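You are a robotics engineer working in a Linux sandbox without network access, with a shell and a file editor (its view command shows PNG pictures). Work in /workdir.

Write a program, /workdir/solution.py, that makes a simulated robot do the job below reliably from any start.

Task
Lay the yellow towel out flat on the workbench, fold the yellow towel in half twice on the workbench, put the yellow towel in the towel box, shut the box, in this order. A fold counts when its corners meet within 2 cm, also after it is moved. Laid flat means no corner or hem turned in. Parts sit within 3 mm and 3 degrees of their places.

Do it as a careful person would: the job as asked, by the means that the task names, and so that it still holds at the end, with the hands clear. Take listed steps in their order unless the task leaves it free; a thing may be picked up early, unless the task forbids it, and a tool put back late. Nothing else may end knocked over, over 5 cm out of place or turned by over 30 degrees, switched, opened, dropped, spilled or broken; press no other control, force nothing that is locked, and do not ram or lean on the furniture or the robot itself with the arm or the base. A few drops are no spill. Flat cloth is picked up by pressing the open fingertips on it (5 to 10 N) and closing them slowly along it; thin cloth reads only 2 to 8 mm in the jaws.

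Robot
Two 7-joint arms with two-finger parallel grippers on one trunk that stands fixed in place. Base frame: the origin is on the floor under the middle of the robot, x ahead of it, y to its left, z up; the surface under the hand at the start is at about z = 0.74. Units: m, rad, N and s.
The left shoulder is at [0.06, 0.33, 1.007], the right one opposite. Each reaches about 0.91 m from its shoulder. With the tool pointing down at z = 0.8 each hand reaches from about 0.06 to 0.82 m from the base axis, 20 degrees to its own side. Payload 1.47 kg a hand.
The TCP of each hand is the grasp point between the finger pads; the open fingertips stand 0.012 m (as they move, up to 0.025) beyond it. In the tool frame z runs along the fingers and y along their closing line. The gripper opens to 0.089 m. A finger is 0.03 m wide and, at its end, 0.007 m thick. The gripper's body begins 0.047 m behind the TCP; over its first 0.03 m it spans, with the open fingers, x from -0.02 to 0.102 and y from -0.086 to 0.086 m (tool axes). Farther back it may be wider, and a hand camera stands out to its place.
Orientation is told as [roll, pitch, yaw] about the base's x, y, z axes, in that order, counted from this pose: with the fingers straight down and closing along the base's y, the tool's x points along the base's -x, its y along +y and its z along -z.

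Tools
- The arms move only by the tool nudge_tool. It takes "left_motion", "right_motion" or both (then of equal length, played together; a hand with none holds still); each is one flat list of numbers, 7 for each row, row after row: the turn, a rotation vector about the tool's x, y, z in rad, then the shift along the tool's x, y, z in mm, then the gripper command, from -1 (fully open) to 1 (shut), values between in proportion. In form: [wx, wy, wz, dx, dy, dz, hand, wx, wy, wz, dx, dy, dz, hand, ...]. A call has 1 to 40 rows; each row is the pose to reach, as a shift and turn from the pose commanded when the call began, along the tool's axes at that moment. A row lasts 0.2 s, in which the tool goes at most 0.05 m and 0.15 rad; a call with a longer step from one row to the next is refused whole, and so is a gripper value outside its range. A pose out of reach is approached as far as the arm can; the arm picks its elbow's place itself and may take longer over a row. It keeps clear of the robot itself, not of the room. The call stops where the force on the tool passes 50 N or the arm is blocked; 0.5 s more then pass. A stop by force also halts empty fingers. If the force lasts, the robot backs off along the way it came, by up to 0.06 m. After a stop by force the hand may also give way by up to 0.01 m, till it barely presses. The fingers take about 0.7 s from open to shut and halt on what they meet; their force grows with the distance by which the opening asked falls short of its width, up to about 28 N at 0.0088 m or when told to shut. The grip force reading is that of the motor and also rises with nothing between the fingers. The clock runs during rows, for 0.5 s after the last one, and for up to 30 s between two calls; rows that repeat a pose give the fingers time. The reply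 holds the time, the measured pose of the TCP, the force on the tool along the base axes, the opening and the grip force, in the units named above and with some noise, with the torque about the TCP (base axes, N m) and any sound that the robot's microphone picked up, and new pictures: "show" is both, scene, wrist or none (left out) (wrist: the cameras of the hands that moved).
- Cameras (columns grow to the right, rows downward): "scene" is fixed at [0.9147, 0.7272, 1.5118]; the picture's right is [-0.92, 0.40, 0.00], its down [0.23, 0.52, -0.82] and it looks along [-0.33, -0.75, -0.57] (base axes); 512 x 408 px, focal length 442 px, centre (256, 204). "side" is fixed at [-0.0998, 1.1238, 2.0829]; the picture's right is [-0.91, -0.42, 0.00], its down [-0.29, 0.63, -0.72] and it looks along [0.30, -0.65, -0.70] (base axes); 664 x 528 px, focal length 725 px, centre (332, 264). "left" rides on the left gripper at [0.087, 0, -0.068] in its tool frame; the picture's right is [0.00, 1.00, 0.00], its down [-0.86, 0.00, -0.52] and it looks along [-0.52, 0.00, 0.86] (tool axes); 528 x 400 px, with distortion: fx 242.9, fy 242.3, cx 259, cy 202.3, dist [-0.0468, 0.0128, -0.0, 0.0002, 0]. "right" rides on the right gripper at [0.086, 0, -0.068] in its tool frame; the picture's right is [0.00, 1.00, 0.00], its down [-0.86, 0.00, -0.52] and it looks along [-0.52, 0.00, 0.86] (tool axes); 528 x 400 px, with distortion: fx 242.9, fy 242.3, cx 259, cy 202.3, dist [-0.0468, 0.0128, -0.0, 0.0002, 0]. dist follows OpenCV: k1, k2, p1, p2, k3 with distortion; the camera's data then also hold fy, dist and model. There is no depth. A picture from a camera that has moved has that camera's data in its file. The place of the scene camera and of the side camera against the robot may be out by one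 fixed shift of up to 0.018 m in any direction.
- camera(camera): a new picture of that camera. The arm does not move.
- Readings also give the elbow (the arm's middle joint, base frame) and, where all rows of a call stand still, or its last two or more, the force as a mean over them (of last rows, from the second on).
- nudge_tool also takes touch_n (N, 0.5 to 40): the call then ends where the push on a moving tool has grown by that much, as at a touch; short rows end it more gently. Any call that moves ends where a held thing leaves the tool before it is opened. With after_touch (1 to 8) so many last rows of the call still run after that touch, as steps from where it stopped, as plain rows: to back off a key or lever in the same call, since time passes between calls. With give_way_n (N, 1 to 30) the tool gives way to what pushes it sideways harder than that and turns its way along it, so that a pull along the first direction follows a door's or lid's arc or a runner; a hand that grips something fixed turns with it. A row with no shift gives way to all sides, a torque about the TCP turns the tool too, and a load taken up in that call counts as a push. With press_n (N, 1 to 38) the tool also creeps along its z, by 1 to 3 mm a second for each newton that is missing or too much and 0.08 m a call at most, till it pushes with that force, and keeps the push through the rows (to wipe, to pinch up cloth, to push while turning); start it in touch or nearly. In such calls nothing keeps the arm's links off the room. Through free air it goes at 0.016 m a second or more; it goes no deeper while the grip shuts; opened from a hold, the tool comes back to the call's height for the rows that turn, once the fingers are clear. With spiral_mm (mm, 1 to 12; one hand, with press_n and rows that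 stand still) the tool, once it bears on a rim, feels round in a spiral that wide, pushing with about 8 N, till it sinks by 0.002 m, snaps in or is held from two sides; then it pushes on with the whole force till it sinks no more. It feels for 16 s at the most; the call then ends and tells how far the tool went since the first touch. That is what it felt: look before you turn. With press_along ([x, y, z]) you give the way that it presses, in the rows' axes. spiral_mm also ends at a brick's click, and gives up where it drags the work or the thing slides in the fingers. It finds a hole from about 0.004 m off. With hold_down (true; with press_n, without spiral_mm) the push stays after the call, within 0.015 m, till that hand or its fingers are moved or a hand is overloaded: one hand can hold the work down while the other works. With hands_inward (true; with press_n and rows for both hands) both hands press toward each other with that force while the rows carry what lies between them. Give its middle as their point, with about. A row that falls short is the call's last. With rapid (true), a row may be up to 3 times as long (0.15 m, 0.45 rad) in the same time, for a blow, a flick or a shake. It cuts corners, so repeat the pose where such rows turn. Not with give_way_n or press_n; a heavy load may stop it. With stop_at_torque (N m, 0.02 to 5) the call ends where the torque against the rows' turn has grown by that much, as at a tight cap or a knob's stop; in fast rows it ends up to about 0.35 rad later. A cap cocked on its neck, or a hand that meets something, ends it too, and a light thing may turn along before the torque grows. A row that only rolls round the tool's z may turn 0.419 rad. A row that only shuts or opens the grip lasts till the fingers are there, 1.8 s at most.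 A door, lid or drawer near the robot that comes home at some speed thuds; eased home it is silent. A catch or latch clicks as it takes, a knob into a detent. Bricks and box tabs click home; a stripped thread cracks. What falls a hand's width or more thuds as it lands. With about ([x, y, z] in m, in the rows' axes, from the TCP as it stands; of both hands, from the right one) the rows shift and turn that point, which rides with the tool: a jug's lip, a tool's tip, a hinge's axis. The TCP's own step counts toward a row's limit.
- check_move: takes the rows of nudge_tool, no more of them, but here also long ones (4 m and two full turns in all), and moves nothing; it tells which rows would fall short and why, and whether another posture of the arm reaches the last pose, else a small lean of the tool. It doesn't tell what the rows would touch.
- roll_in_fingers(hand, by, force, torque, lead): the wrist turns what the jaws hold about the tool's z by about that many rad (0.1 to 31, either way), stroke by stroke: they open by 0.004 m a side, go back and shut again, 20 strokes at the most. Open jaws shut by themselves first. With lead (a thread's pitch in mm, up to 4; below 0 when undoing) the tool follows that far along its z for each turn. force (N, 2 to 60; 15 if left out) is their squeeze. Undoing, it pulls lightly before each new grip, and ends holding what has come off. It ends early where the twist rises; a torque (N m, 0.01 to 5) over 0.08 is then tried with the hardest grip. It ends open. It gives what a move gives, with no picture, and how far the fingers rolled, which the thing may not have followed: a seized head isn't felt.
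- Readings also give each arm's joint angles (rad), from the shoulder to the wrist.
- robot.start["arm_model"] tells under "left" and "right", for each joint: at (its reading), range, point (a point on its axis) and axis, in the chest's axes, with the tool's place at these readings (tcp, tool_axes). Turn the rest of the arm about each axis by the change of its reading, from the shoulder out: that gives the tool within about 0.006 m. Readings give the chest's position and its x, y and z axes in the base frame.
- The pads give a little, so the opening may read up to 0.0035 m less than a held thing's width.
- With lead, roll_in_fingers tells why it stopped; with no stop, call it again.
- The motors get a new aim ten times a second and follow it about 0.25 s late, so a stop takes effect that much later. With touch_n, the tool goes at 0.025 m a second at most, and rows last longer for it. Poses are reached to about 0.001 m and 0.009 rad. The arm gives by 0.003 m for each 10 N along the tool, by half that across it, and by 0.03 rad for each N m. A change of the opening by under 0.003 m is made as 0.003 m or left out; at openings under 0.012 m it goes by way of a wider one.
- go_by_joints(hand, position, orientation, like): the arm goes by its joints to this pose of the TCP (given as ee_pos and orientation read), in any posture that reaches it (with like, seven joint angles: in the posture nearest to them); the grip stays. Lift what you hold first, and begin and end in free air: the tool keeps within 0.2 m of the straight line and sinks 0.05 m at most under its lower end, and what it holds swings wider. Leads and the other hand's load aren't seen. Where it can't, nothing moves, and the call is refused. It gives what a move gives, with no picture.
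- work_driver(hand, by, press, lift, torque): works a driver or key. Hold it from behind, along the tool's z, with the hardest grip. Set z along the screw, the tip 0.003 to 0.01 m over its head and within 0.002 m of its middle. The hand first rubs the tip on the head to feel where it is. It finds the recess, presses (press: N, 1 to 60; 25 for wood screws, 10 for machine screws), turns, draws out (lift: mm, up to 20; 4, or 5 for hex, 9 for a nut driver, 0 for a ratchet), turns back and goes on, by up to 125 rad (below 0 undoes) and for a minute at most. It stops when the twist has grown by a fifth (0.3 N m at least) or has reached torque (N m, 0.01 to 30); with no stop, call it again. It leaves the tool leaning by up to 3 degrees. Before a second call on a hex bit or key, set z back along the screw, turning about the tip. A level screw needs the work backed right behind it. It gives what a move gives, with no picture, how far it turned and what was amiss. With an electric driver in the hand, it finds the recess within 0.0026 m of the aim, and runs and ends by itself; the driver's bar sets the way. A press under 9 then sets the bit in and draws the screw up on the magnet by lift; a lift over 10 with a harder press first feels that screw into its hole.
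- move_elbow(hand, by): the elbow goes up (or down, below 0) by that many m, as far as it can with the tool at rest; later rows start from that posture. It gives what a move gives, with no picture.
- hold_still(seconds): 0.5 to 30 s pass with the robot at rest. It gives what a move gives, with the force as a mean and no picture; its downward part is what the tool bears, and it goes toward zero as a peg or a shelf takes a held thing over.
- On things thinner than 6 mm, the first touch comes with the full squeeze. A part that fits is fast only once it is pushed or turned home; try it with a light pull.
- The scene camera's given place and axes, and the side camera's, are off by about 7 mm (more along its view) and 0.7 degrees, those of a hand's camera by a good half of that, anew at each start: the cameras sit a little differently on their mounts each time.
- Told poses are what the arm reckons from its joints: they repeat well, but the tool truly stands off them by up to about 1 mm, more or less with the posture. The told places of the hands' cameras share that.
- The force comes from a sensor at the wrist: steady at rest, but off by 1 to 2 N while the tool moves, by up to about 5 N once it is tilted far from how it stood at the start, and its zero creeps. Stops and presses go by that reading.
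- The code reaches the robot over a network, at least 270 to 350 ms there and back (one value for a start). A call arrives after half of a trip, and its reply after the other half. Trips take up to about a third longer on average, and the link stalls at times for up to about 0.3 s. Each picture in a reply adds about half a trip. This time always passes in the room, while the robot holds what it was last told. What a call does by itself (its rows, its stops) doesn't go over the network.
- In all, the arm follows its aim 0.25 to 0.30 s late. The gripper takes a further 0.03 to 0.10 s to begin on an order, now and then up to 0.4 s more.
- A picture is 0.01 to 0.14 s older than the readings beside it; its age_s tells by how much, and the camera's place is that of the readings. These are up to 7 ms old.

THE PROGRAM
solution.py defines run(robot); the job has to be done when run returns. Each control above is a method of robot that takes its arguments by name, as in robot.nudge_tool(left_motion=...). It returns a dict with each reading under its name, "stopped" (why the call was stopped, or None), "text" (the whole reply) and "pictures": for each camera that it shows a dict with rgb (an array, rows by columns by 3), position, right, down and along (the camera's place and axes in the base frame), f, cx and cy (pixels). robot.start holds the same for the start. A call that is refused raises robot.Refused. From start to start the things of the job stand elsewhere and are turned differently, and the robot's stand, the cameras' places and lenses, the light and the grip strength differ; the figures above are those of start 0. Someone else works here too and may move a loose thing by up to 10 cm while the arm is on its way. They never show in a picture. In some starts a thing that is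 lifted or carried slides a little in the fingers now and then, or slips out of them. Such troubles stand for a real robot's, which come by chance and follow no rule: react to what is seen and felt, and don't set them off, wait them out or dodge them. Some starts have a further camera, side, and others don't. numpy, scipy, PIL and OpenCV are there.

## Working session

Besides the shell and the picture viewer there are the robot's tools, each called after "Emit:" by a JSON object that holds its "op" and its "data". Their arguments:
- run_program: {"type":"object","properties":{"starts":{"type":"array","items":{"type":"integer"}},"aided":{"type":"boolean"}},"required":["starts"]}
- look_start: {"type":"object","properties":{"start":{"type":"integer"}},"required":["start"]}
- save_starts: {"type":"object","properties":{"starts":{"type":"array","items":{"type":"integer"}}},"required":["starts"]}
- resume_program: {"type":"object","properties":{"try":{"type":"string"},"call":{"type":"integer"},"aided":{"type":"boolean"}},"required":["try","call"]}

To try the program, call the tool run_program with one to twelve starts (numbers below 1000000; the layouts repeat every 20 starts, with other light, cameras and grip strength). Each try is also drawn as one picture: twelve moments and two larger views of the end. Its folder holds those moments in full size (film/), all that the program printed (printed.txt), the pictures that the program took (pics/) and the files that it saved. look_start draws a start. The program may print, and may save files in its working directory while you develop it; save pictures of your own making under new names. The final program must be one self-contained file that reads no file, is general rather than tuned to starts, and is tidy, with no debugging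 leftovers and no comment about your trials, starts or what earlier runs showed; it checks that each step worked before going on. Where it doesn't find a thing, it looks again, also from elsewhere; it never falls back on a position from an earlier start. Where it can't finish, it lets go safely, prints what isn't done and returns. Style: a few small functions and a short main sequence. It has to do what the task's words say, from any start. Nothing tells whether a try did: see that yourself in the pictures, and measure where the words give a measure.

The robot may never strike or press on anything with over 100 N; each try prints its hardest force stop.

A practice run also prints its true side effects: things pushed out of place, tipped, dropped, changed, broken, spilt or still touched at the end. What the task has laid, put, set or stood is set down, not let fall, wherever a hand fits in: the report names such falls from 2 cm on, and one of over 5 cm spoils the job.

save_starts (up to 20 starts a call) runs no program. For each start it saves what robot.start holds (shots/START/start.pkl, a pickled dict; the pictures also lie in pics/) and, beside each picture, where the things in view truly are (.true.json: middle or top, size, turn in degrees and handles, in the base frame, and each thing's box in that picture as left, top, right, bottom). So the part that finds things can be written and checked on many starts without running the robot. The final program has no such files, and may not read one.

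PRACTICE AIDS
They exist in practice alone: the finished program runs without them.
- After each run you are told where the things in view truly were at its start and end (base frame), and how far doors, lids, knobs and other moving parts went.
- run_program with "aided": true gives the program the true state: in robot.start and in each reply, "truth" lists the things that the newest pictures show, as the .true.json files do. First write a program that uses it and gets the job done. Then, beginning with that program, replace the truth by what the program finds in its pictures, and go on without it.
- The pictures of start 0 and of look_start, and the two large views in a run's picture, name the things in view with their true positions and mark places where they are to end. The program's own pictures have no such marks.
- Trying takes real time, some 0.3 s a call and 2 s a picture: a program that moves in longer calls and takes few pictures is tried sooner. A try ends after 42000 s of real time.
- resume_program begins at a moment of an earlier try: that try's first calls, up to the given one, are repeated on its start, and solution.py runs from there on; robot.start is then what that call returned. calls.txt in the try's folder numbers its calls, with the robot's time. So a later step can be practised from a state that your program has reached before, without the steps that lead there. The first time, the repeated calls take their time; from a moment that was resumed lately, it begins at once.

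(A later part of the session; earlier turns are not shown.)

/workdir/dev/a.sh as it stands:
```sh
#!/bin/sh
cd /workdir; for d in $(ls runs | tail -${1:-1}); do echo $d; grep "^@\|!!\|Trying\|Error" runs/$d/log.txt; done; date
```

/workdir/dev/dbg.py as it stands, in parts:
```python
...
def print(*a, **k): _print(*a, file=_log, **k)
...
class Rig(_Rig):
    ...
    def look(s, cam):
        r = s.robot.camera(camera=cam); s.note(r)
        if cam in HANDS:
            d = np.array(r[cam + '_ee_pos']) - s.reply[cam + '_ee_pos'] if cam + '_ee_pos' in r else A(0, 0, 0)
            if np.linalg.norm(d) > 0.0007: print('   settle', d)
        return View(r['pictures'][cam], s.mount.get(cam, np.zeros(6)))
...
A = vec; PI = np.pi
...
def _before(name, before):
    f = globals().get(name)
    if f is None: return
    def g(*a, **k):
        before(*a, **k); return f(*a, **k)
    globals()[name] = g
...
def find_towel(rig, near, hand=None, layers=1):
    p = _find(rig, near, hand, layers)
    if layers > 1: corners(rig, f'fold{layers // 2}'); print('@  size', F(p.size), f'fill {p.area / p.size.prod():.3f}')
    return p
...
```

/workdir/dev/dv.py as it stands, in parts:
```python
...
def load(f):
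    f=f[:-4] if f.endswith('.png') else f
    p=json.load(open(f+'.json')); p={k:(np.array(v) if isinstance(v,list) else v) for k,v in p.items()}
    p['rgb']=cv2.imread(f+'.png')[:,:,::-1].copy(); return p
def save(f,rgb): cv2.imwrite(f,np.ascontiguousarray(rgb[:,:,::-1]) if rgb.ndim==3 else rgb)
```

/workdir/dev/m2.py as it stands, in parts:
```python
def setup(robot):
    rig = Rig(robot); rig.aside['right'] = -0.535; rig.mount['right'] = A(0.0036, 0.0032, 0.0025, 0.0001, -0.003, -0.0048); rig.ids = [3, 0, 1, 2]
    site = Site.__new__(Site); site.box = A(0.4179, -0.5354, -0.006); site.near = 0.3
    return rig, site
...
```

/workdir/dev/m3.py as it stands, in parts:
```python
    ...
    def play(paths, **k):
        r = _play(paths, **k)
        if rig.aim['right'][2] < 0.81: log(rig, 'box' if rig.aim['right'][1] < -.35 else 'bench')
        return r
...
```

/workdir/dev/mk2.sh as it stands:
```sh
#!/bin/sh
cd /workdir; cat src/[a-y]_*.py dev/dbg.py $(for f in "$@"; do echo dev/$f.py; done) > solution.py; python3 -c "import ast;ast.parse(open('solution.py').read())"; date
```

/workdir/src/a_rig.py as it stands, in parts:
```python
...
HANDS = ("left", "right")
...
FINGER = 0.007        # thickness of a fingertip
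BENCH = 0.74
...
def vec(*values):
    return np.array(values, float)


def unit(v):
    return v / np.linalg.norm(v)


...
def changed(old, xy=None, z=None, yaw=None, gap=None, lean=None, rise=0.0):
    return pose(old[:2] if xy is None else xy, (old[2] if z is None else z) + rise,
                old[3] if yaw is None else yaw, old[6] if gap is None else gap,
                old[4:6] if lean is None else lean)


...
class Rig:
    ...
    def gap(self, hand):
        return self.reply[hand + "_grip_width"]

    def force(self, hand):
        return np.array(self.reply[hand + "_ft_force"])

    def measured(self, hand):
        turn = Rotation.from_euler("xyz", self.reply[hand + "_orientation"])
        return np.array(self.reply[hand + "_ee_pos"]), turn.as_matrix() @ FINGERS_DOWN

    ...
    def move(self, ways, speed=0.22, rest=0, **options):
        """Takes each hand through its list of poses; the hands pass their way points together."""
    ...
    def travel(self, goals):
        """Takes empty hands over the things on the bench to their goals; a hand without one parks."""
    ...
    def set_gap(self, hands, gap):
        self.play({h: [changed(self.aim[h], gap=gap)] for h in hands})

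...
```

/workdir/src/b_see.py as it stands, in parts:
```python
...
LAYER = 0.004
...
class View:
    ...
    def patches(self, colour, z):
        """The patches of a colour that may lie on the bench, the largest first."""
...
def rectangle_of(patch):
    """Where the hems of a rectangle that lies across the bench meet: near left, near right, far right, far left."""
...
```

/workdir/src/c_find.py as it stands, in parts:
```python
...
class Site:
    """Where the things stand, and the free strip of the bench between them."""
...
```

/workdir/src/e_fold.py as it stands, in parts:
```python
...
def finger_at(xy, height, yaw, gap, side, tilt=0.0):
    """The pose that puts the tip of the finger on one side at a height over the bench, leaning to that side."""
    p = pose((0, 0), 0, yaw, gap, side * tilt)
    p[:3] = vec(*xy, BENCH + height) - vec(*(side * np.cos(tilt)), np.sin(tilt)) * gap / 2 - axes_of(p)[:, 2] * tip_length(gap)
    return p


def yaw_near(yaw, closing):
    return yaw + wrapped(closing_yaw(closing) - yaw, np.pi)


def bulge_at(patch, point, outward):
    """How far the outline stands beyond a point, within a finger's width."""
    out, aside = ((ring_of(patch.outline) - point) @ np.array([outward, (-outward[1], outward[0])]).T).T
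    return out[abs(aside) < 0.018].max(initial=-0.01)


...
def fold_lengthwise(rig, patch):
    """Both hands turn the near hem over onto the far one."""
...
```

```bash
cd /workdir && cat > dev/zoom.py <<'E'
import glob,re,sys,json,numpy as np,cv2
from PIL import Image,ImageDraw
def pics(run):
    ts=[float(l.split()[1]) for l in open(f'/workdir/runs/{run}/calls.txt') if 'camera' in l and l[0].isdigit()]
    fs=[f for f in sorted(glob.glob(f'/workdir/runs/{run}/pics/*.png'),key=lambda f:int(f.split('/')[-1].split('_')[0])) if '/000_' not in f]
    return ts[len(ts)-len(fs):],fs
def pic_at(run,t):
    ts,fs=pics(run); return fs[int(np.argmin(np.abs(np.array(ts)-t)))]
def top(f,c,z,half,px):
    j=json.load(open(f[:-4]+'.json')); R=np.array([j['right'],j['down'],j['along']]); K=np.array([[j['f'],0,j['cx']],[0,j['fy'],j['cy']],[0,0,1]])
    h,w=int(2*half[0]*px),int(2*half[1]*px); u,v=np.meshgrid(np.arange(w),np.arange(h))
    P=np.stack([c[0]+half[0]-v/px,c[1]+half[1]-u/px,0*u+z],-1).reshape(-1,3)
    L=(P-j['position'])@R.T; q=cv2.projectPoints(L,np.zeros(3),np.zeros(3),K,np.array(j['dist'],float))[0].reshape(h,w,2).astype(np.float32)
    return cv2.remap(np.array(Image.open(f).convert('RGB')),q[...,0],q[...,1],cv2.INTER_CUBIC)
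def events(run):
    out=[];t=None;C=None
    for l in open(f'/workdir/runs/{run}/log.txt'):
        m=re.match(r'\[towel\] t=(\S+)',l)
        if m:t=float(m[1])
        m=re.match(r'    true (\[\[.*?\]\])',l)
        if m:C=np.array(json.loads(m[1]))
        if l.startswith(('@flat','@fold')): out.append((l.split()[0][1:],t,C,l.strip()))
    return out
if __name__=='__main__':
    rows=[]
    for a in sys.argv[2:]:
        s,k=a.split(':'); run=f'{sys.argv[1]}_start{s}'; E=events(run); i=[n for n,e in enumerate(E) if e[0]=='fold1'][int(k)]
        row=[]
        for e in E[i-1:i+2]:
            C=e[2]; c=C[:,:2].mean(0)
            if e[0]=='flat': c=(C[:,0].min()+.05,c[1]); half=(.085,.235)
            elif e[0]=='fold1': c=(c[0]-.06,c[1]); half=(.085,.235)
            else: c=(c[0]-.06,c[1]-.05); half=(.085,.085)
            im=Image.fromarray(top(pic_at(run,e[1]+.4),c,.75,half,1400)); ImageDraw.Draw(im).text((2,2),a+' '+e[3][1:48],fill=(255,0,0)); row.append(np.array(im))
        rows.append(np.hstack(row))
    Image.fromarray(np.vstack(rows)).save('/workdir/v/m.png')
E
python3 dev/zoom.py 040 0:1 3:1 12:1 6:1 17:0
```

```text
(no output)
```

View /workdir/v/m.png

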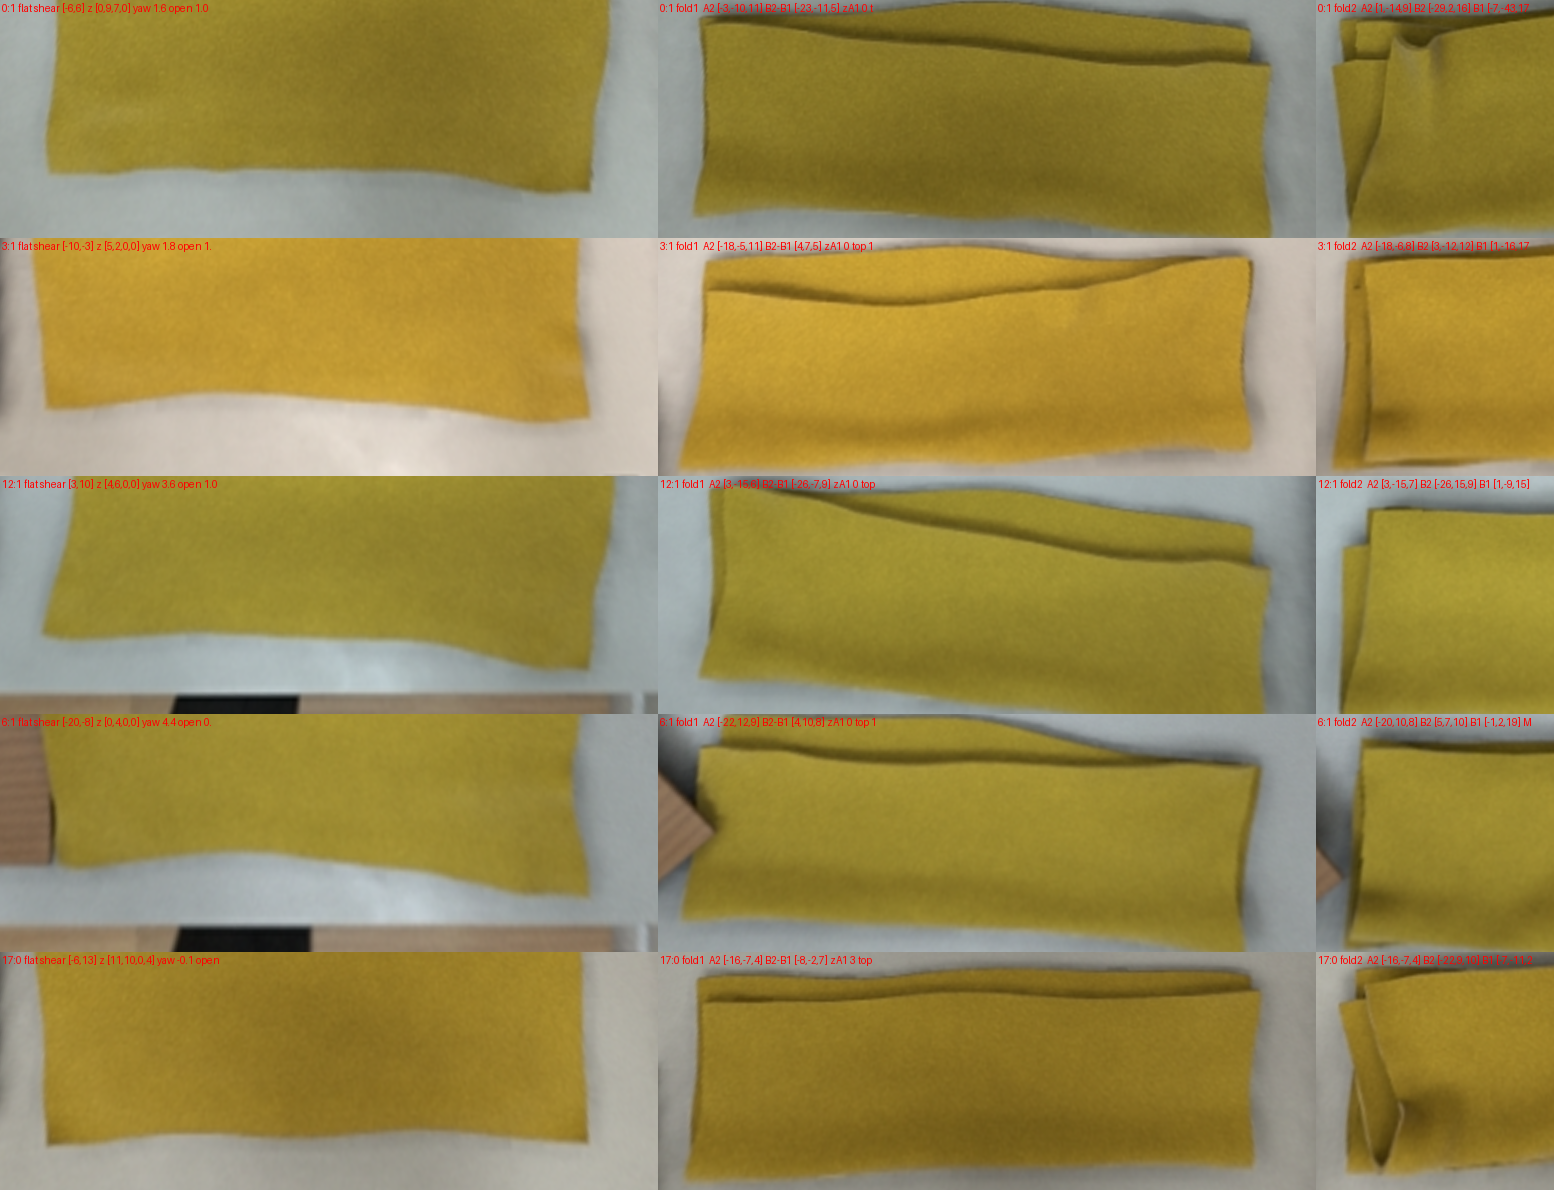

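```bash
cd /workdir && cat > dev/slid.py <<'E'
import sys,glob,re,numpy as np
sys.path.insert(0,'/workdir/dev'); from zoom import events
F=lambda v:str(np.round(1000*np.array(v)).astype(int).tolist()).replace(' ','')
for d in sorted(glob.glob(f'/workdir/runs/{sys.argv[1]}_*')):
    E=events(d.split('/')[-1])
    for i,e in enumerate(E):
        if e[0]=='fold1':
            P=E[i-1][2]; ids=[np.argmax(P[:,:2]@w) for w in ((-1,1),(-1,-1),(1,-1),(1,1))]; P=P[ids]; Q=e[2][ids]
            o=[d.split('start')[1].rjust(2),'sides',F([np.linalg.norm((P[3]-P[0])[:2]),np.linalg.norm((P[2]-P[1])[:2])]),'z',F(P[:2,2]-.743),'slid',F((Q-P)[3,:2]),F((Q-P)[2,:2]),'top-oldfar',F((Q[0]-P[3])[:2]),F((Q[1]-P[2])[:2])]
            if i+1<len(E) and E[i+1][0]=='fold2':
                R=E[i+1][2][ids]; o+=['| F2 slid',F((R-Q)[3,:2]),'B2',F((R[1]-Q[3])[:2]),'B1',F((R[2]-Q[3])[:2]), 'z',F(R[[0,1,2],2]-.743)]
            print(*o)
E
python3 dev/slid.py 040
```

```text
 0 sides [278,271] z [3,5] slid [6,-3] [-4,0] top-oldfar [4,-9] [-7,0] | F2 slid [-2,1] B2 [-11,2] B1 [-9,-12] z [12,19,25]
 0 sides [275,271] z [0,9] slid [-6,-2] [-2,0] top-oldfar [-9,-12] [-25,-11] | F2 slid [0,-2] B2 [-29,0] B1 [-7,-45] z [9,16,17]
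 0 sides [279,264] z [6,2] slid [6,-2] [-4,-2] top-oldfar [6,-11] [-2,-3] | F2 slid [-1,0] B2 [-3,0] B1 [-5,-11] z [6,13,20]
 1 sides [275,272] z [6,7] slid [-6,2] [2,2] top-oldfar [-4,-1] [0,2] | F2 slid [-1,1] B2 [-1,-2] B1 [-1,-15] z [5,16,19]
11 sides [275,275] z [4,9] slid [-3,-1] [-8,0] top-oldfar [-7,6] [-4,11] | F2 slid [4,0] B2 [-5,10] B1 [-5,1] z [8,15,23]
11 sides [272,269] z [13,0] slid [3,2] [-10,4] top-oldfar [4,12] [-2,12] | F2 slid [3,-2] B2 [-8,11] B1 [-32,-3] z [5,15,23]
12 sides [272,274] z [9,11] slid [-8,-1] [-9,-2] top-oldfar [-12,2] [0,13] | F2 slid [2,-2] B2 [0,1] B1 [-7,-11] z [6,13,27]
12 sides [272,274] z [4,6] slid [2,-4] [-3,-1] top-oldfar [5,-19] [-29,-8] | F2 slid [1,-6] B2 [-25,9] B1 [2,-15] z [7,9,15]
15 sides [275,268] z [13,3] slid [-7,4] [1,2] top-oldfar [-7,-7] [0,-1] | F2 slid [-1,2] B2 [-4,-6] B1 [-5,-20] z [6,15,18]
15 sides [278,269] z [5,5] slid [-7,0] [2,2] top-oldfar [-1,1] [2,4] | F2 slid [-1,0] B2 [2,13] B1 [0,-6] z [5,17,17]
17 sides [272,274] z [11,10] slid [-3,-2] [-5,-2] top-oldfar [-19,-9] [-13,-4] | F2 slid [1,-6] B2 [-21,3] B1 [-6,-17] z [6,12,22]
17 sides [275,276] z [5,12] slid [-6,-1] [-4,-2] top-oldfar [-23,-12] [-17,-1] | F2 slid [2,-6] B2 [-22,-1] B1 [-4,-15] z [6,15,14]
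18 sides [276,273] z [4,2] slid [-5,0] [-8,-1] top-oldfar [-5,2] [-6,7] | F2 slid [0,-4] B2 [0,-2] B1 [-4,-11] z [6,12,20]
18 sides [276,271] z [5,2] slid [-6,0] [-5,1] top-oldfar [1,-7] [-4,-2] | F2 slid [-2,0] B2 [0,1] B1 [0,-19] z [5,21,21]
 3 sides [274,279] z [9,3] slid [-6,4] [-5,-1] top-oldfar [-2,4] [0,8] | F2 slid [1,1] B2 [-3,0] B1 [-1,-13] z [6,13,23]
 3 sides [276,267] z [5,2] slid [-7,-2] [11,0] top-oldfar [-25,-7] [15,7] | F2 slid [-1,1] B2 [2,-11] B1 [0,-15] z [8,12,17]
 3 sides [274,274] z [1,0] slid [-10,-3] [3,-3] top-oldfar [-29,-11] [-8,-8] | F2 slid [0,-4] B2 [-13,-4] B1 [-5,-46] z [7,12,17]
 4 sides [267,276] z [11,1] slid [0,1] [-9,-2] top-oldfar [-15,13] [6,12] | F2 slid [0,0] B2 [-8,11] B1 [-21,-2] z [5,11,24]
 4 sides [275,273] z [0,2] slid [12,-4] [-6,-1] top-oldfar [10,-2] [2,9] | F2 slid [-10,6] B2 [-11,13] B1 [-10,-3] z [8,15,18]
 5 sides [275,272] z [10,12] slid [-5,2] [-7,-3] top-oldfar [-3,-2] [-10,12] | F2 slid [2,-1] B2 [-7,-2] B1 [3,-9] z [8,12,18]
 5 sides [276,271] z [0,4] slid [6,-2] [-4,0] top-oldfar [5,-9] [-5,-4] | F2 slid [-1,2] B2 [-4,4] B1 [0,-14] z [9,21,21]
 6 sides [267,276] z [10,9] slid [-3,2] [-10,1] top-oldfar [-1,-1] [-9,1] | F2 slid [4,-9] B2 [-3,0] B1 [2,-17] z [7,12,24]
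 6 sides [279,265] z [0,4] slid [4,-5] [2,1] top-oldfar [-18,7] [6,11] | F2 slid [-3,1] B2 [2,8] B1 [-4,3] z [8,10,19]
 7 sides [275,275] z [6,7] slid [-7,3] [14,6] top-oldfar [-21,7] [25,11] | F2 slid [2,-6] B2 [-7,2] B1 [-18,-3] z [6,16,20]
 7 sides [272,274] z [4,9] slid [6,-3] [-3,5] top-oldfar [9,-6] [-4,9] | F2 slid [0,-2] B2 [1,7] B1 [-11,-21] z [6,15,31]
 7 sides [273,270] z [14,0] slid [-7,3] [-2,-1] top-oldfar [-9,3] [4,4] | F2 slid [3,-3] B2 [6,5] B1 [-1,-3] z [6,13,18]
```

```bash
cd /workdir && python3 - <<'E'
import glob,re,json,numpy as np
F=lambda v:str(np.round(1000*np.array(v)).astype(int).tolist()).replace(' ','')
rows=[]
for d in sorted(glob.glob('runs/040_*')):
    L=open(d+'/log.txt').read().split('\n')
    for i,l in enumerate(L):
        if l.startswith('@cycle'): par=json.loads(l[7:])
        m=re.match(r'    true (\[\[.*?\]\])',l)
        if m:C=np.array(json.loads(m[1]))
        if l.startswith('== fold_len'):
            q=np.array(json.loads([x for x in L[i:i+3] if 'quad' in x][0].split()[1])); b=[int(x.split()[1]) for x in L[i:i+5] if 'bulge' in x]
            ids=[np.argmax(C[:,:2]@w) for w in ((-1,1),(-1,-1),(1,-1),(1,1))]; P=C[ids]
            nx=[x for x in L[i:i+30] if x.startswith('    true')][0]; Q=np.array(json.loads(re.match(r'    true (\[\[.*?\]\])',nx)[1]))[ids]
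            j=json.loads([x for x in L[i:i+30] if 'jaws end' in x][0].split()[-1])
            for h,(n,f) in enumerate(((0,3),(1,2))):
                rows.append([1000*(Q[n,0]-P[f,0])-par[2],b[h],1000*(q[n,0]-P[n,0]),1000*(q[f,0]-P[f,0]),1000*(P[n,2]-.743),j[h],1000*(Q[f,0]-P[f,0]),h])
R=np.array(rows); R=R[np.argsort(R[:,0])]
print('err bulge qnear qfar z jaws slid h')
print('; '.join(' '.join(str(int(round(v))) for v in r) for r in R))
X=np.column_stack([np.ones(len(R)),R[:,[1,3,4]]]); c=np.linalg.lstsq(X,R[:,0],rcond=None)[0]; print(c,(R[:,0]-X@c).std(),R[:,0].std())
E
```

```text
err bulge qnear qfar z jaws slid h
-29 -3 -7 2 6 4 -3 1; -29 -3 -7 2 1 3 -10 0; -28 -3 -9 1 5 3 -6 0; -26 -2 -6 2 6 4 -7 0; -25 -3 -5 4 5 3 -7 0; -25 -3 -9 3 9 4 -2 1; -24 -3 -9 2 11 4 -3 0; -23 -2 -4 1 0 4 4 0; -22 -1 -8 3 12 5 -4 1; -20 -1 -7 8 11 3 0 0; -18 -2 -6 5 10 5 -5 1; -17 -1 -2 6 9 4 -8 0; -15 -1 -7 8 12 3 -7 1; -14 0 -3 7 9 3 -10 1; -14 1 -5 6 14 4 -7 0; -9 -3 -3 2 0 6 -6 0; -9 -3 -9 1 9 6 -3 1; -9 -4 -8 3 2 6 -5 1; -8 -1 -7 2 10 6 -5 0; -8 -1 -3 3 0 9 3 1; -7 -2 -3 4 4 6 -3 0; -7 -2 -7 1 13 4 -7 0; -7 -2 -3 5 5 4 -4 1; -7 0 -4 3 9 4 -6 0; -7 -4 -8 3 0 5 -10 1; -7 0 -3 6 2 4 -4 1; -6 -5 -9 2 2 6 -8 1; -6 -2 -3 3 5 5 -7 0; -6 0 -6 6 10 6 -3 0; -5 -2 -3 3 4 8 -4 1; -5 0 -3 3 4 5 -5 0; -5 -1 -3 4 3 4 -5 1; -5 -2 -6 4 11 6 -9 1; -4 -1 -4 6 9 4 -8 1; -4 -1 -1 3 6 5 -6 0; -4 -2 -6 4 5 5 -6 0; -3 -3 -5 6 2 6 -6 1; -3 -5 -11 2 5 6 2 1; -1 -1 -6 5 13 6 3 0; -1 1 -5 4 0 8 -2 1; 0 0 -4 0 7 6 2 1; 0 -3 -10 3 3 5 1 1; 1 -5 -7 4 4 6 2 1; 1 0 -1 4 6 5 6 0; 1 -1 -5 7 1 5 -9 1; 4 -2 -7 2 3 5 6 0; 4 -4 -8 3 4 4 6 0; 5 -3 -6 4 4 4 2 0; 5 -3 -8 2 0 4 6 0; 5 -3 -6 2 0 7 12 0; 15 -4 -11 4 2 6 11 1; 20 -1 -3 4 7 4 14 1
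[-4.55551478  0.48982444  0.72602252 -0.88407262] 10.239067983451699 10.77614819044751
```

```bash
cd /workdir && grep -n "mount\|site" runs/040_start17/log.txt | head -2; grep -B7 -A8 -m1 "== fold_len" runs/040_start17/log.txt | cut -c1-150 | sed 's/ j=\[[^]]*\]//g'; t=$(grep -B7 -m1 "== fold_len" runs/040_start17/log.txt | grep -o "t=[0-9]*" | tail -1 | cut -c3-); grep -A4 " $t\.[0-9] s" runs/040_start17/calls.txt | head -8
```

```text
6:    mount [0.0014 0.0065 0.     0.0029 0.0008 0.0006] [ 0.4667 -0.6347  0.0028] 0.9983007646559049
9:    site 0.3 -0.53934324 -0.022941642 -0.25434323787689206
    quad [[0.299,-0.059],[0.303,-0.451],[0.588,-0.461],[0.584,-0.06]]
   swing left [0.38   0.62   1.02   3.1416 0.     0.     0.089 ]
[swung] t=209.9 wall=804 elb=-0.55 | l [0.38,0.62,1.02] w=0.0868
[towel] t=224.9 wall=827 elb=-0.55
    seen a=0.975 size=[0.4094 0.2826] mid=[ 0.445  -0.2537] clear=1.00 (0.580,-0.056)f0.5c3@2 (0.302,-0.060)f0.8c2@8 (0.304,-0.450)f0.7c1@6 (0.584,-0.
    true [[0.583,-0.459,0.743],[0.309,-0.447,0.753],[0.309,-0.065,0.754],[0.581,-0.058,0.747]] top 0.754 open 1.0 [274, 272, 382, 401, 480, 475]
@flat shear [-6,13] z [11,10,0,4] yaw -0.1 open 1.0 top 8
== fold_lengthwise
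    quad [[0.3,-0.058],[0.303,-0.451],[0.588,-0.461],[0.583,-0.061]]
    bulge -3
    bulge -2
@  jaws [5,6]
[carried] t=244.7 wall=896 elb=-0.55 | l [0.544,-0.09,0.783] w=0.0038 | r [0.55,-0.444,0.784] w=0.0046 j=[0.1,0.4,-0
@  jaws end [4,5]
[carried] t=246.1 wall=903 elb=-0.55 | l [0.544,-0.091,0.774] w=0.0038 | r [0.55,-0.444,0.775] w=0.0049 j=[0.1,0.4,-
[towel] t=260.0 wall=942 elb=-0.55
82 224.9 s nudge_tool
83 225.3 s camera
84 231.3 s nudge_tool
85 233.5 s nudge_tool
86 241.3 s nudge_tool
```

```bash
cd /workdir && cat > dev/m5.py <<'E'
def setup17(robot):
    rig = Rig(robot); rig.aside['right'] = -0.635; rig.mount['right'] = A(0.0014, 0.0065, 0., 0.0029, 0.0008, 0.0006); rig.ids = [2, 1, 0, 3]
    site = Site.__new__(Site); site.box = A(0.4667, -0.6347, 0.0028); site.near = 0.3
    return rig, site
def log4(rig, tag, cams=('right',)):
    for c in cams: rig.look(c)
    C = np.array(rig.truth['yellow towel']['own_corners'])[rig.ids] - (0, 0, .743)
    print(f'@{tag:7s}', *[F(c) for c in C], 'top', F(rig.truth['yellow towel']['top_z'] - .746), *[f'{h[0]} {F(rig.measured(h)[0] - (0, 0, .74))} w{F(rig.gap(h))} {rig.force(h)[2]:.1f}N' for h in HANDS])
def scoop(rig, ways):
    rig.travel({h: changed(way[0], rise=0.024) for h, way in ways.items()}); log4(rig, 'hover')
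    rig.move({h: way[:1] for h, way in ways.items()}, speed=0.03, rest=1); log4(rig, 'down', HANDS)
    rig.play({h: way[1:] + [changed(way[-1], gap=0)] for h, way in ways.items()}); log4(rig, 'shut', HANDS)
    return {h: changed(rig.aim[h], lean=(0, 0)) for h in ways}
_before('lay_down', lambda rig, *a: log4(rig, 'over', HANDS))
def run(robot):
    rig, site = setup17(robot)
    p = next(iter(rig.look('right').patches('towel', BENCH + LAYER)))
    fold_lengthwise(rig, p); log4(rig, 'end', ())
E
sh dev/mk2.sh m5
```

```text
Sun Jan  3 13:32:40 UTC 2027
```

Emit:
{"op": "resume_program", "data": {"try": "040_start17", "call": 83, "aided": true}}

```text
start 17: the program ran to its end; ended at 264 s after 18 calls; force stops 0; side effects: none; picture: runs/041_start17/film.png
truly, at the start (base frame, m): yellow towel middle [0.717, 0.131, 0.762], its own corners [[0.72, 0.07, 0.76], [0.839, 0.151, 0.796], [0.663, 0.25, 0.776], [0.591, 0.086, 0.747]], 33% lying open; workbench top [0.647, -0.295, 0.74], turned -90.0 degrees; towel box top [0.467, -0.635, 0.745], turned -90.0 degrees; towel box lid middle [0.422, 0.105, 0.757], turned -2.0 degrees; drip tray middle [0.716, 0.128, 0.754], turned -113.0 degrees
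truly, at the end (base frame, m): yellow towel middle [0.506, -0.255, 0.747], its own corners [[0.576, -0.46, 0.743], [0.565, -0.455, 0.753], [0.556, -0.06, 0.751], [0.574, -0.059, 0.746]], 52% lying open; workbench top [0.647, -0.295, 0.74], turned -90.0 degrees; towel box top [0.467, -0.635, 0.745], turned -90.0 degrees; towel box lid middle [0.422, 0.105, 0.757], turned -2.0 degrees
```

```bash
cd /workdir && sh dev/a.sh; python3 - <<'E'
from PIL import Image
import glob
d=sorted(glob.glob('/workdir/runs/*'))[-1]
fs=sorted(glob.glob(d+'/pics/*.png'))[-7:-1]; print([f.split('/')[-1] for f in fs])
W=Image.new('RGB',(1500,640))
for i,f in enumerate(fs): W.paste(Image.open(f).crop((140,190,390,350)).resize((500,320),Image.LANCZOS),(500*(i//2),320*(i%2)))
W.save('/workdir/v/m.png')
E
```

```text
041_start17
@flat shear [-6,13] z [11,10,0,4] yaw -0.1 open 1.0 top 8
@hover   [309,-65,11] [309,-447,10] [583,-459,0] [581,-58,4] top 8 l [316,-79,53] w40 -0.1N r [317,-430,50] w40 0.5N
@down    [309,-63,8] [310,-447,11] [583,-459,0] [581,-58,4] top 8 l [316,-80,26] w40 2.2N r [318,-430,27] w40 3.6N
@shut    [329,-65,16] [330,-442,23] [583,-459,0] [581,-58,4] top 20 l [327,-80,28] w6 4.6N r [329,-430,28] w7 5.0N
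@over    [540,-67,32] [544,-448,39] [584,-458,0] [581,-58,4] top 36 l [539,-82,44] w5 -0.1N r [545,-437,44] w5 0.5N
@  jaws end [5,5]
@fold1  A2 [-18,-1,5] B2-B1 [-11,5,10] zA1 3 top 14 t=263
@  size [411,152] fill 0.925
@end     [556,-60,8] [565,-455,10] [576,-460,0] [574,-59,3] top 14 l [379,621,277] w89 -0.1N r [565,-252,309] w89 0.3N
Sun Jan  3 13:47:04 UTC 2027
['116_left.png', '117_right.png', '119_left.png', '120_right.png', '123_left.png', '124_right.png']
```

View /workdir/v/m.png

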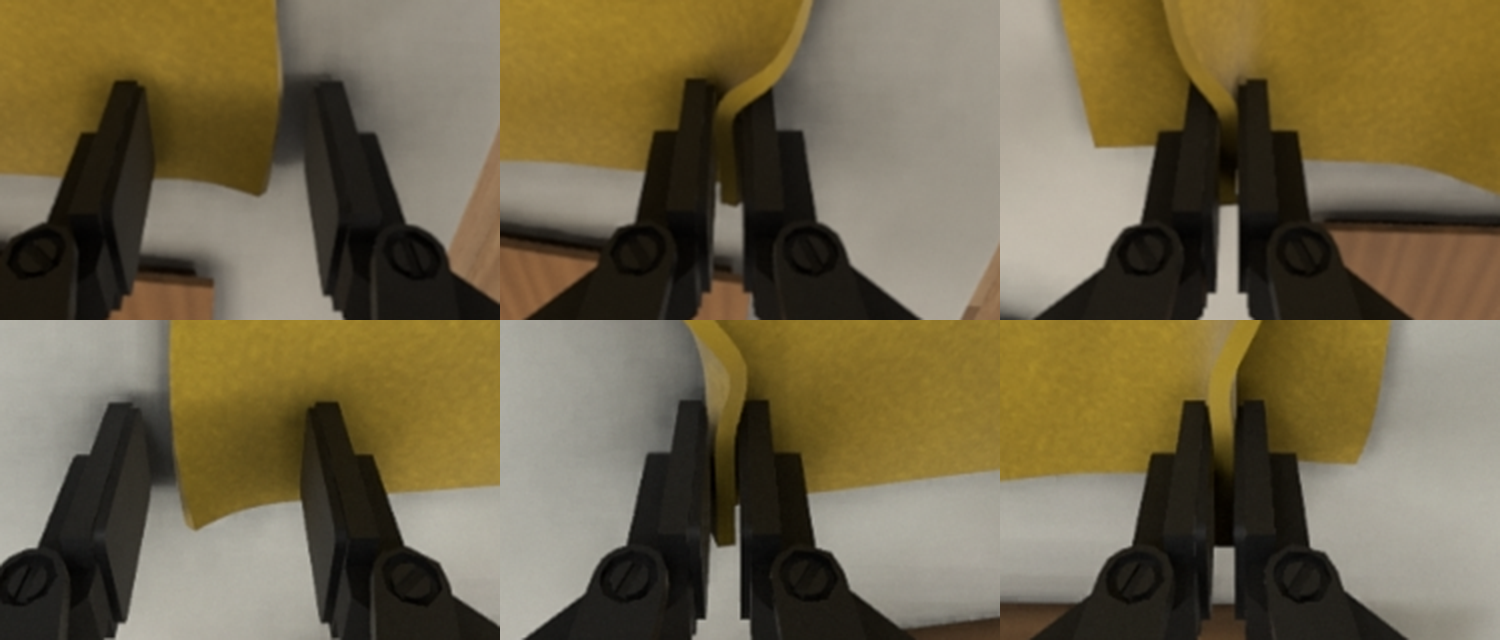

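```bash
cd /workdir
cat > dev/m6.py <<'E'
def lifted(edge, inward, yaw, depth, height, course, n=2):
    pts = np.vstack([np.linspace(a, b, n + 1)[k > 0:] for k, (a, b) in enumerate(zip(course, course[1:]))])
    out = []
    for a, b in pts:
        tilt = np.arctan2(height - b, a)
        out.append(finger_at(edge + depth * inward, 0.85 * height + FINGER * max(0, -np.sin(tilt)), yaw, np.hypot(a, height - b), inward, tilt))
    return out
def run(robot):
    rig, site = setup(robot)
    p = find_towel(rig, A(.51, -.05), 'right', 4)
    right, left = rectangle_of(p)[2:]; across = unit(left - right); point = left + 0.06 * vec(-across[1], across[0]); edge = point + bulge_at(p, point, across) * across
    course = ((.066, .002), (.058, .002), (.050, .002), (.047, .016), (.043, .032), (.034, .030), (.028, .022), (.024, .013))
    way = lifted(edge, -across, yaw_near(-PI, across), 0.06, 0.0132, course)
    rig.travel({'right': changed(way[0], rise=0.024)}); rig.move({'right': way[:1]}, speed=0.03, rest=1); log(rig, 'down')
    for a, b in ((1, 5), (5, 9), (9, 11), (11, 15)): rig.move({'right': way[a:b]}); log(rig, f'p{b}')
    rig.set_gap(['right'], 0); log(rig, 'shut'); print('@ jaws', F(rig.gap('right')))
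E
sh dev/mk2.sh m2 m6; cat > dev/jaw.py <<'E'
from PIL import Image
import glob,sys
d=sorted(glob.glob('/workdir/runs/*'))[-1]; n=int(sys.argv[1]); cols=int(sys.argv[2]); box=eval(sys.argv[3]) if len(sys.argv)>3 else (130,180,390,350)
fs=sorted(glob.glob(d+'/pics/*.png'))[-n:]; w=1500//cols; h=w*(box[3]-box[1])//(box[2]-box[0])
W=Image.new('RGB',(w*cols,h*((n+cols-1)//cols)))
for i,f in enumerate(fs): W.paste(Image.open(f).crop(box).resize((w,h),Image.LANCZOS),(w*(i%cols),h*(i//cols)))
W.save('/workdir/v/m.png')
E
```

```text
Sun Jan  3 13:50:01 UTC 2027
```

Emit:
{"op": "resume_program", "data": {"try": "036_start1", "call": 92, "aided": true}}

```text
start 1: the program ran to its end; ended at 252 s after 15 calls; force stops 0; side effects: blot towel is still touched; picture: runs/042_start1/film.png
truly, at the start (base frame, m): yellow towel middle [0.69, 0.242, 0.762], its own corners [[0.717, 0.187, 0.76], [0.795, 0.307, 0.796], [0.594, 0.331, 0.776], [0.592, 0.151, 0.747]], 33% lying open; workbench top [0.597, -0.195, 0.74], turned -90.0 degrees; towel box top [0.417, -0.535, 0.745], turned -90.0 degrees; towel box lid middle [0.366, 0.204, 0.757], turned 8.0 degrees; drip tray middle [0.69, 0.238, 0.754], turned -90.0 degrees; towel box middle [0.417, -0.535, 0.767], turned -90.0 degrees
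truly, at the end (base frame, m): yellow towel middle [0.514, -0.054, 0.754], its own corners [[0.568, 0.03, 0.774], [0.57, 0.013, 0.775], [0.568, 0.048, 0.743], [0.56, 0.037, 0.767]], 25% lying open; workbench top [0.597, -0.195, 0.74], turned -90.0 degrees; towel box top [0.417, -0.535, 0.745], turned -90.0 degrees; towel box lid middle [0.366, 0.204, 0.757], turned 8.0 degrees; drip tray middle [0.69, 0.238, 0.754], turned -90.0 degrees
```

```bash
cd /workdir && sh dev/a.sh; python3 dev/jaw.py 6 3
```

```text
042_start1
@fold2  A2 [-2,0,6] B2 [2,-4,14] B1 [0,-15,23] MAX 15 zA1 0 top 37 t=233
@  size [205,152] fill 0.909
@ A1 [573,49,743] 3.9N @down   A2 [-2,0,6] B2 [2,-4,16] B1 [-2,-16,26] MAX 16 zA1 0 top 37 t=238
@ A1 [571,50,743] 3.3N @p5     A2 [-3,0,6] B2 [4,-6,24] B1 [1,-18,29] MAX 18 zA1 0 top 37 t=241
@ A1 [573,51,743] 2.9N @p9     A2 [-6,-7,29] B2 [0,-17,39] B1 [-2,-26,39] MAX 26 zA1 0 top 37 t=244
@ A1 [574,52,743] 4.0N @p11    A2 [-7,-12,32] B2 [0,-23,39] B1 [-3,-32,40] MAX 32 zA1 0 top 37 t=245
@ A1 [569,54,743] 7.7N @p15    A2 [-9,-16,30] B2 [-1,-28,35] B1 [-5,-38,37] MAX 38 zA1 0 top 38 t=248
@ A1 [568,48,743] 9.9N @shut   A2 [-8,-11,24] B2 [0,-18,31] B1 [2,-35,32] MAX 35 zA1 0 top 38 t=251
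@ jaws 7
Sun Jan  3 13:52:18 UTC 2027
```

View /workdir/v/m.png

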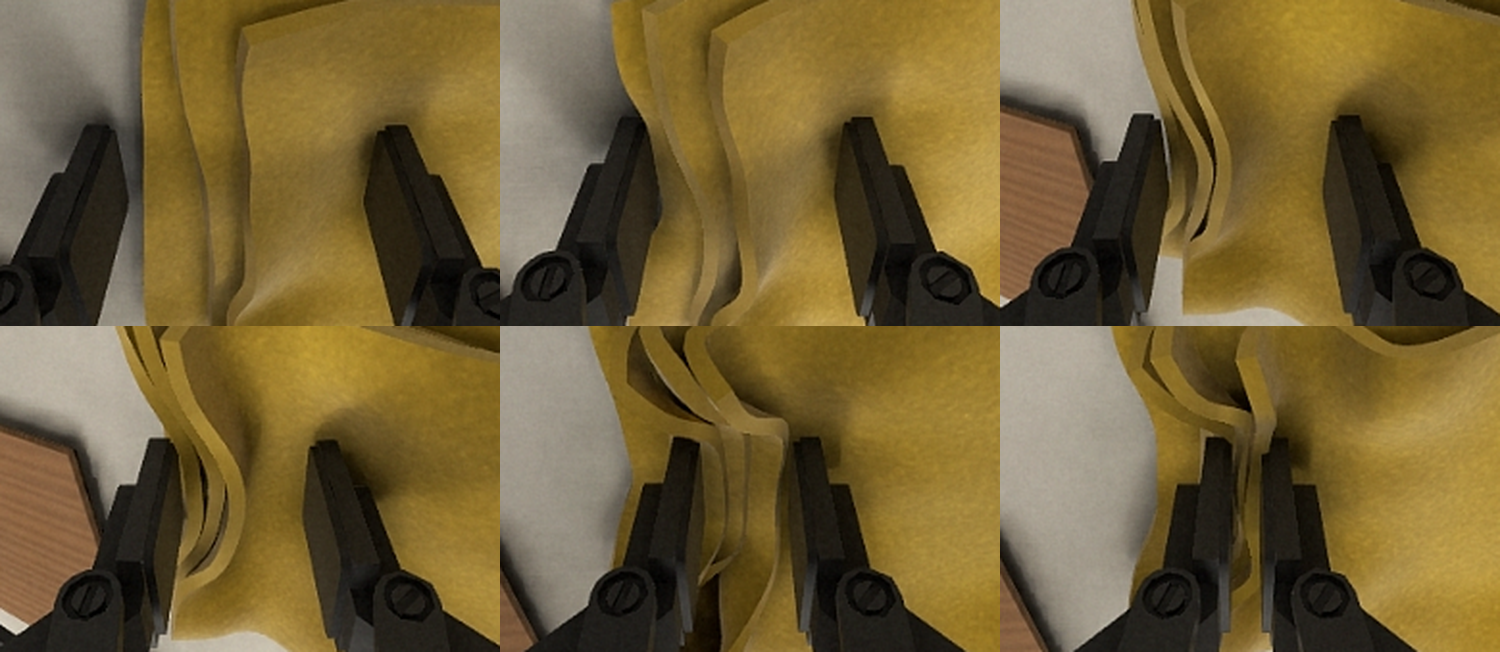

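```bash
cd /workdir && sed -i 's/course = ((.066, .002).*/course = ((.066, .002), (.053, .001), (.040, .001), (.039, .018), (.038, .035), (.031, .031), (.026, .021), (.024, .013))/' dev/m6.py; sh dev/mk2.sh m2 m6
```

```text
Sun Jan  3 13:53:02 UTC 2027
```

Emit:
{"op": "resume_program", "data": {"try": "036_start1", "call": 92, "aided": true}}

```text
start 1: the program ran to its end; ended at 252 s after 15 calls; force stops 0; side effects: blot towel is still touched; picture: runs/043_start1/film.png
truly, at the start (base frame, m): yellow towel middle [0.69, 0.242, 0.762], its own corners [[0.717, 0.187, 0.76], [0.795, 0.307, 0.796], [0.594, 0.331, 0.776], [0.592, 0.151, 0.747]], 33% lying open; workbench top [0.597, -0.195, 0.74], turned -90.0 degrees; towel box top [0.417, -0.535, 0.745], turned -90.0 degrees; towel box lid middle [0.366, 0.204, 0.757], turned 8.0 degrees; drip tray middle [0.69, 0.238, 0.754], turned -90.0 degrees; towel box middle [0.417, -0.535, 0.767], turned -90.0 degrees
truly, at the end (base frame, m): yellow towel middle [0.515, -0.05, 0.753], its own corners [[0.567, 0.02, 0.779], [0.551, -0.008, 0.784], [0.574, 0.052, 0.743], [0.556, 0.037, 0.77]], 26% lying open; workbench top [0.597, -0.195, 0.74], turned -90.0 degrees; towel box top [0.417, -0.535, 0.745], turned -90.0 degrees; towel box lid middle [0.366, 0.204, 0.757], turned 8.0 degrees; drip tray middle [0.69, 0.238, 0.754], turned -90.0 degrees
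```

```bash
cd /workdir && sh dev/a.sh; python3 dev/jaw.py 5 5 "(150,170,370,380)"
```

```text
043_start1
@fold2  A2 [-2,0,6] B2 [2,-4,14] B1 [0,-15,23] MAX 15 zA1 0 top 37 t=233
@  size [205,152] fill 0.909
@ A1 [573,49,743] 3.9N @down   A2 [-2,0,6] B2 [2,-4,16] B1 [-2,-16,26] MAX 16 zA1 0 top 37 t=238
@ A1 [567,50,743] 4.4N @p5     A2 [-4,0,10] B2 [6,-10,35] B1 [3,-21,37] MAX 22 zA1 0 top 37 t=241
@ A1 [572,52,743] 2.8N @p9     A2 [-6,-11,33] B2 [2,-21,41] B1 [-1,-31,43] MAX 31 zA1 0 top 40 t=244
@ A1 [572,54,743] 3.4N @p11    A2 [-8,-17,35] B2 [1,-29,40] B1 [-3,-38,43] MAX 38 zA1 0 top 40 t=246
@ A1 [571,52,743] 6.7N @p15    A2 [-12,-14,28] B2 [-4,-25,34] B1 [-9,-35,38] MAX 36 zA1 0 top 39 t=248
@ A1 [574,52,743] 9.5N @shut   A2 [-18,-15,27] B2 [-7,-32,36] B1 [-23,-60,41] MAX 64 zA1 0 top 38 t=251
@ jaws 8
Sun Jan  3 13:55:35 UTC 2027
```

View /workdir/v/m.png

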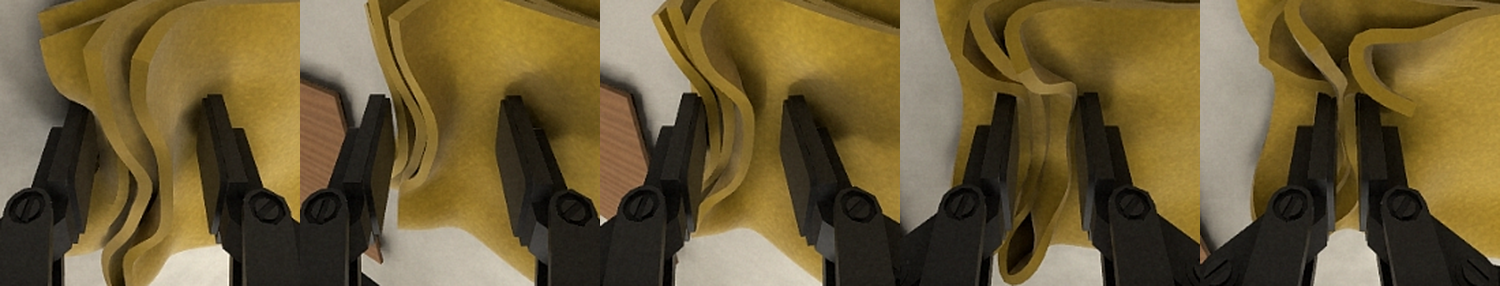

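```bash
cd /workdir; ls runs | sed -n '1,200p' | grep -v "^025\|^040" | tr '\n' ' '; echo; for r in 021_start12 022_start12 023_start12; do echo "## $r"; grep "REL\|^==" runs/$r/log.txt | sed 's/.*top/top/' | cut -c1-120 | tail -14; done; for r in runs/017_* runs/019* runs/020*; do echo -n "$r: "; grep "REL" $r/log.txt | sed 's/.*REL//' | tail -2 | tr '\n' ';'; echo; done; grep -n "def stow" -A16 runs/021_start12/solution.py | cut -c1-200
```

```text
002_start9 003_start9 004_start9 005_start9 006_start9 007_start9 008_start9 009_start9 010_start9 011_start9 012_start9 013_start11 013_start15 013_start2 014_start9 015_start9 016_start9 017_start0 017_start11 017_start12 017_start15 017_start17 017_start3 017_start4 017_start5 018_start3 019_start12 020_start12 021_start12 022_start12 023_start12 024_start12 026_start1 027_start1 028_start1 029_start1 030_start1 031_start1 032_start1 033_start1 034_start1 035_start1 036_start1 037_start1 038_start1 039_start1 041_start17 042_start1 043_start1 
## 021_start12
top 0.775 open 0.28 REL [[-9,5,6],[-8,12,12],[-9,-2,19]] MAX 14
== stow
top 0.781 open 0.25 REL [[-9,5,6],[-10,9,12],[-10,-6,19]] MAX 15
top 0.816 open 0.22 REL [[-9,5,7],[-10,9,12],[-10,-7,18]] MAX 16
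top 0.941 open 0.09 REL [[-12,-2,6],[-14,13,10],[-26,30,38]] MAX 40
top 1.021 open 0.08 REL [[-19,22,29],[-38,3,33],[-35,27,58]] MAX 44
top 1.02 open 0.08 REL [[26,20,29],[12,37,34],[37,33,56]] MAX 50
top 0.964 open 0.08 REL [[30,22,29],[10,37,32],[42,34,56]] MAX 54
top 0.928 open 0.12 REL [[4,21,8],[-4,34,11],[8,35,36]] MAX 36
top 0.895 open 0.19 REL [[2,32,23],[9,18,25],[4,32,54]] MAX 32
top 0.85 open 0.19 REL [[12,-26,3],[9,-13,8],[-7,-1,12]] MAX 31
top 0.796 open 0.24 REL [[-16,26,1],[-7,13,9],[-24,23,14]] MAX 33
top 0.794 open 0.26 REL [[-16,26,1],[-7,13,8],[-23,24,13]] MAX 33
top 0.786 open 0.27 REL [[-16,26,1],[-7,13,8],[-23,24,13]] MAX 33
## 022_start12
top 0.775 open 0.28 REL [[-9,5,6],[-8,12,12],[-9,-2,19]] MAX 14
top 0.775 open 0.28 REL [[-9,5,6],[-8,12,12],[-9,-2,19]] MAX 14
top 0.774 open 0.28 REL [[-9,5,7],[-9,12,12],[-9,-2,20]] MAX 15
top 0.795 open 0.24 REL [[-4,9,8],[-3,13,12],[-19,-4,42]] MAX 23
top 0.836 open 0.23 REL [[-6,-6,3],[-5,-3,14],[-21,-33,39]] MAX 39
top 0.954 open 0.07 REL [[10,3,9],[2,4,12],[-16,-29,35]] MAX 41
top 1.035 open 0.08 REL [[11,3,8],[3,4,11],[-15,-29,35]] MAX 41
top 1.038 open 0.09 REL [[14,-16,2],[2,1,6],[-31,27,33]] MAX 62
top 0.968 open 0.09 REL [[13,-16,2],[2,0,7],[-31,26,33]] MAX 61
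top 0.942 open 0.1 REL [[12,-14,1],[2,0,6],[-32,27,32]] MAX 60
top 0.892 open 0.17 REL [[14,-16,1],[2,0,6],[-31,26,34]] MAX 62
top 0.819 open 0.22 REL [[2,0,6],[6,-13,15],[-24,25,32]] MAX 48
top 0.81 open 0.25 REL [[-11,12,4],[-14,18,11],[-39,33,25]] MAX 51
top 0.805 open 0.25 REL [[-2,4,4],[-18,12,7],[3,-17,10]] MAX 36
## 023_start12
top 0.775 open 0.28 REL [[-9,5,6],[-8,12,12],[-9,-2,19]] MAX 14
top 0.775 open 0.28 REL [[-9,5,6],[-8,12,12],[-9,-2,19]] MAX 14
top 0.775 open 0.28 REL [[-9,5,6],[-8,12,12],[-8,-2,20]] MAX 14
top 0.792 open 0.25 REL [[-6,8,12],[-7,13,17],[-13,-4,43]] MAX 18
top 1.033 open 0.08 REL [[-6,0,14],[-7,4,19],[-13,-32,38]] MAX 36
top 1.033 open 0.08 REL [[-1,9,2],[2,7,7],[-36,20,34]] MAX 41
top 0.819 open 0.22 REL [[0,9,4],[2,7,9],[-31,22,35]] MAX 38
top 0.812 open 0.25 REL [[-3,10,4],[1,6,8],[-26,16,25]] MAX 31
top 0.789 open 0.29 REL [[-24,4,3],[-19,3,7],[-36,10,19]] MAX 37
top 0.79 open 0.29 REL [[-24,4,3],[-19,3,7],[-36,10,19]] MAX 37
runs/017_start0: 
runs/017_start11: 
runs/017_start12: 
runs/017_start15: 
runs/017_start17: 
runs/017_start3: 
runs/017_start4: 
runs/017_start5: 
runs/019_start12: 
runs/020_start12:  [[-8,5,6],[-7,21,9],[-9,4,21]] MAX 22; [[-8,5,6],[-7,21,9],[-9,4,21]] MAX 22;
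800:def stow(rig, site, quad):
801-    """Carries the packet by its last fold and draws it over the box's far rim, which combs its layers together."""
802-    across = unit(quad[0] + quad[3] - quad[1] - quad[2])
803-    held = edge_pinch(rig, (quad[1] + quad[2]) / 2, across, 0.042, 4)
804-    carry(rig, {"right": [changed(held, xy=held[:2] + shift * across, z=z) for shift, z in ((0.02, 0.815), (0.12, 0.94), (0.12, 1.02))]}, 0.15)
805-    ahead, yaw = along(site.box[2]), site.box[2] - 1.5 * np.pi
806-    way = [pose(site.box[:2] + x * ahead, z, yaw, 0) for x, z in ((0.17, 1.02), (0.17, 0.965), (0.10, 0.93), (0.04, 0.895), (0.0, 0.85), (-0.068, 0.795))]
807-    carry(rig, {"right": way[:1]}, 0.18, rest=2)
808-    carry(rig, {"right": way[1:]}, 0.1)
809-    rig.set_gap(["right"], 0.04)
810-
811-
812-def is_stowed(rig, site):
813-    """Whether a packet of the right size lies within the box's walls."""
814-    site.box = find_box(rig, site.box)
815-    patches = look_at(rig, "right", site.box[:2], 1.0, grip_yaw("right", site.box)).patches("towel", BENCH + 0.022)
816-    inside = block_corners(site.box, BOX - 0.01, [0])[:, :2]
```

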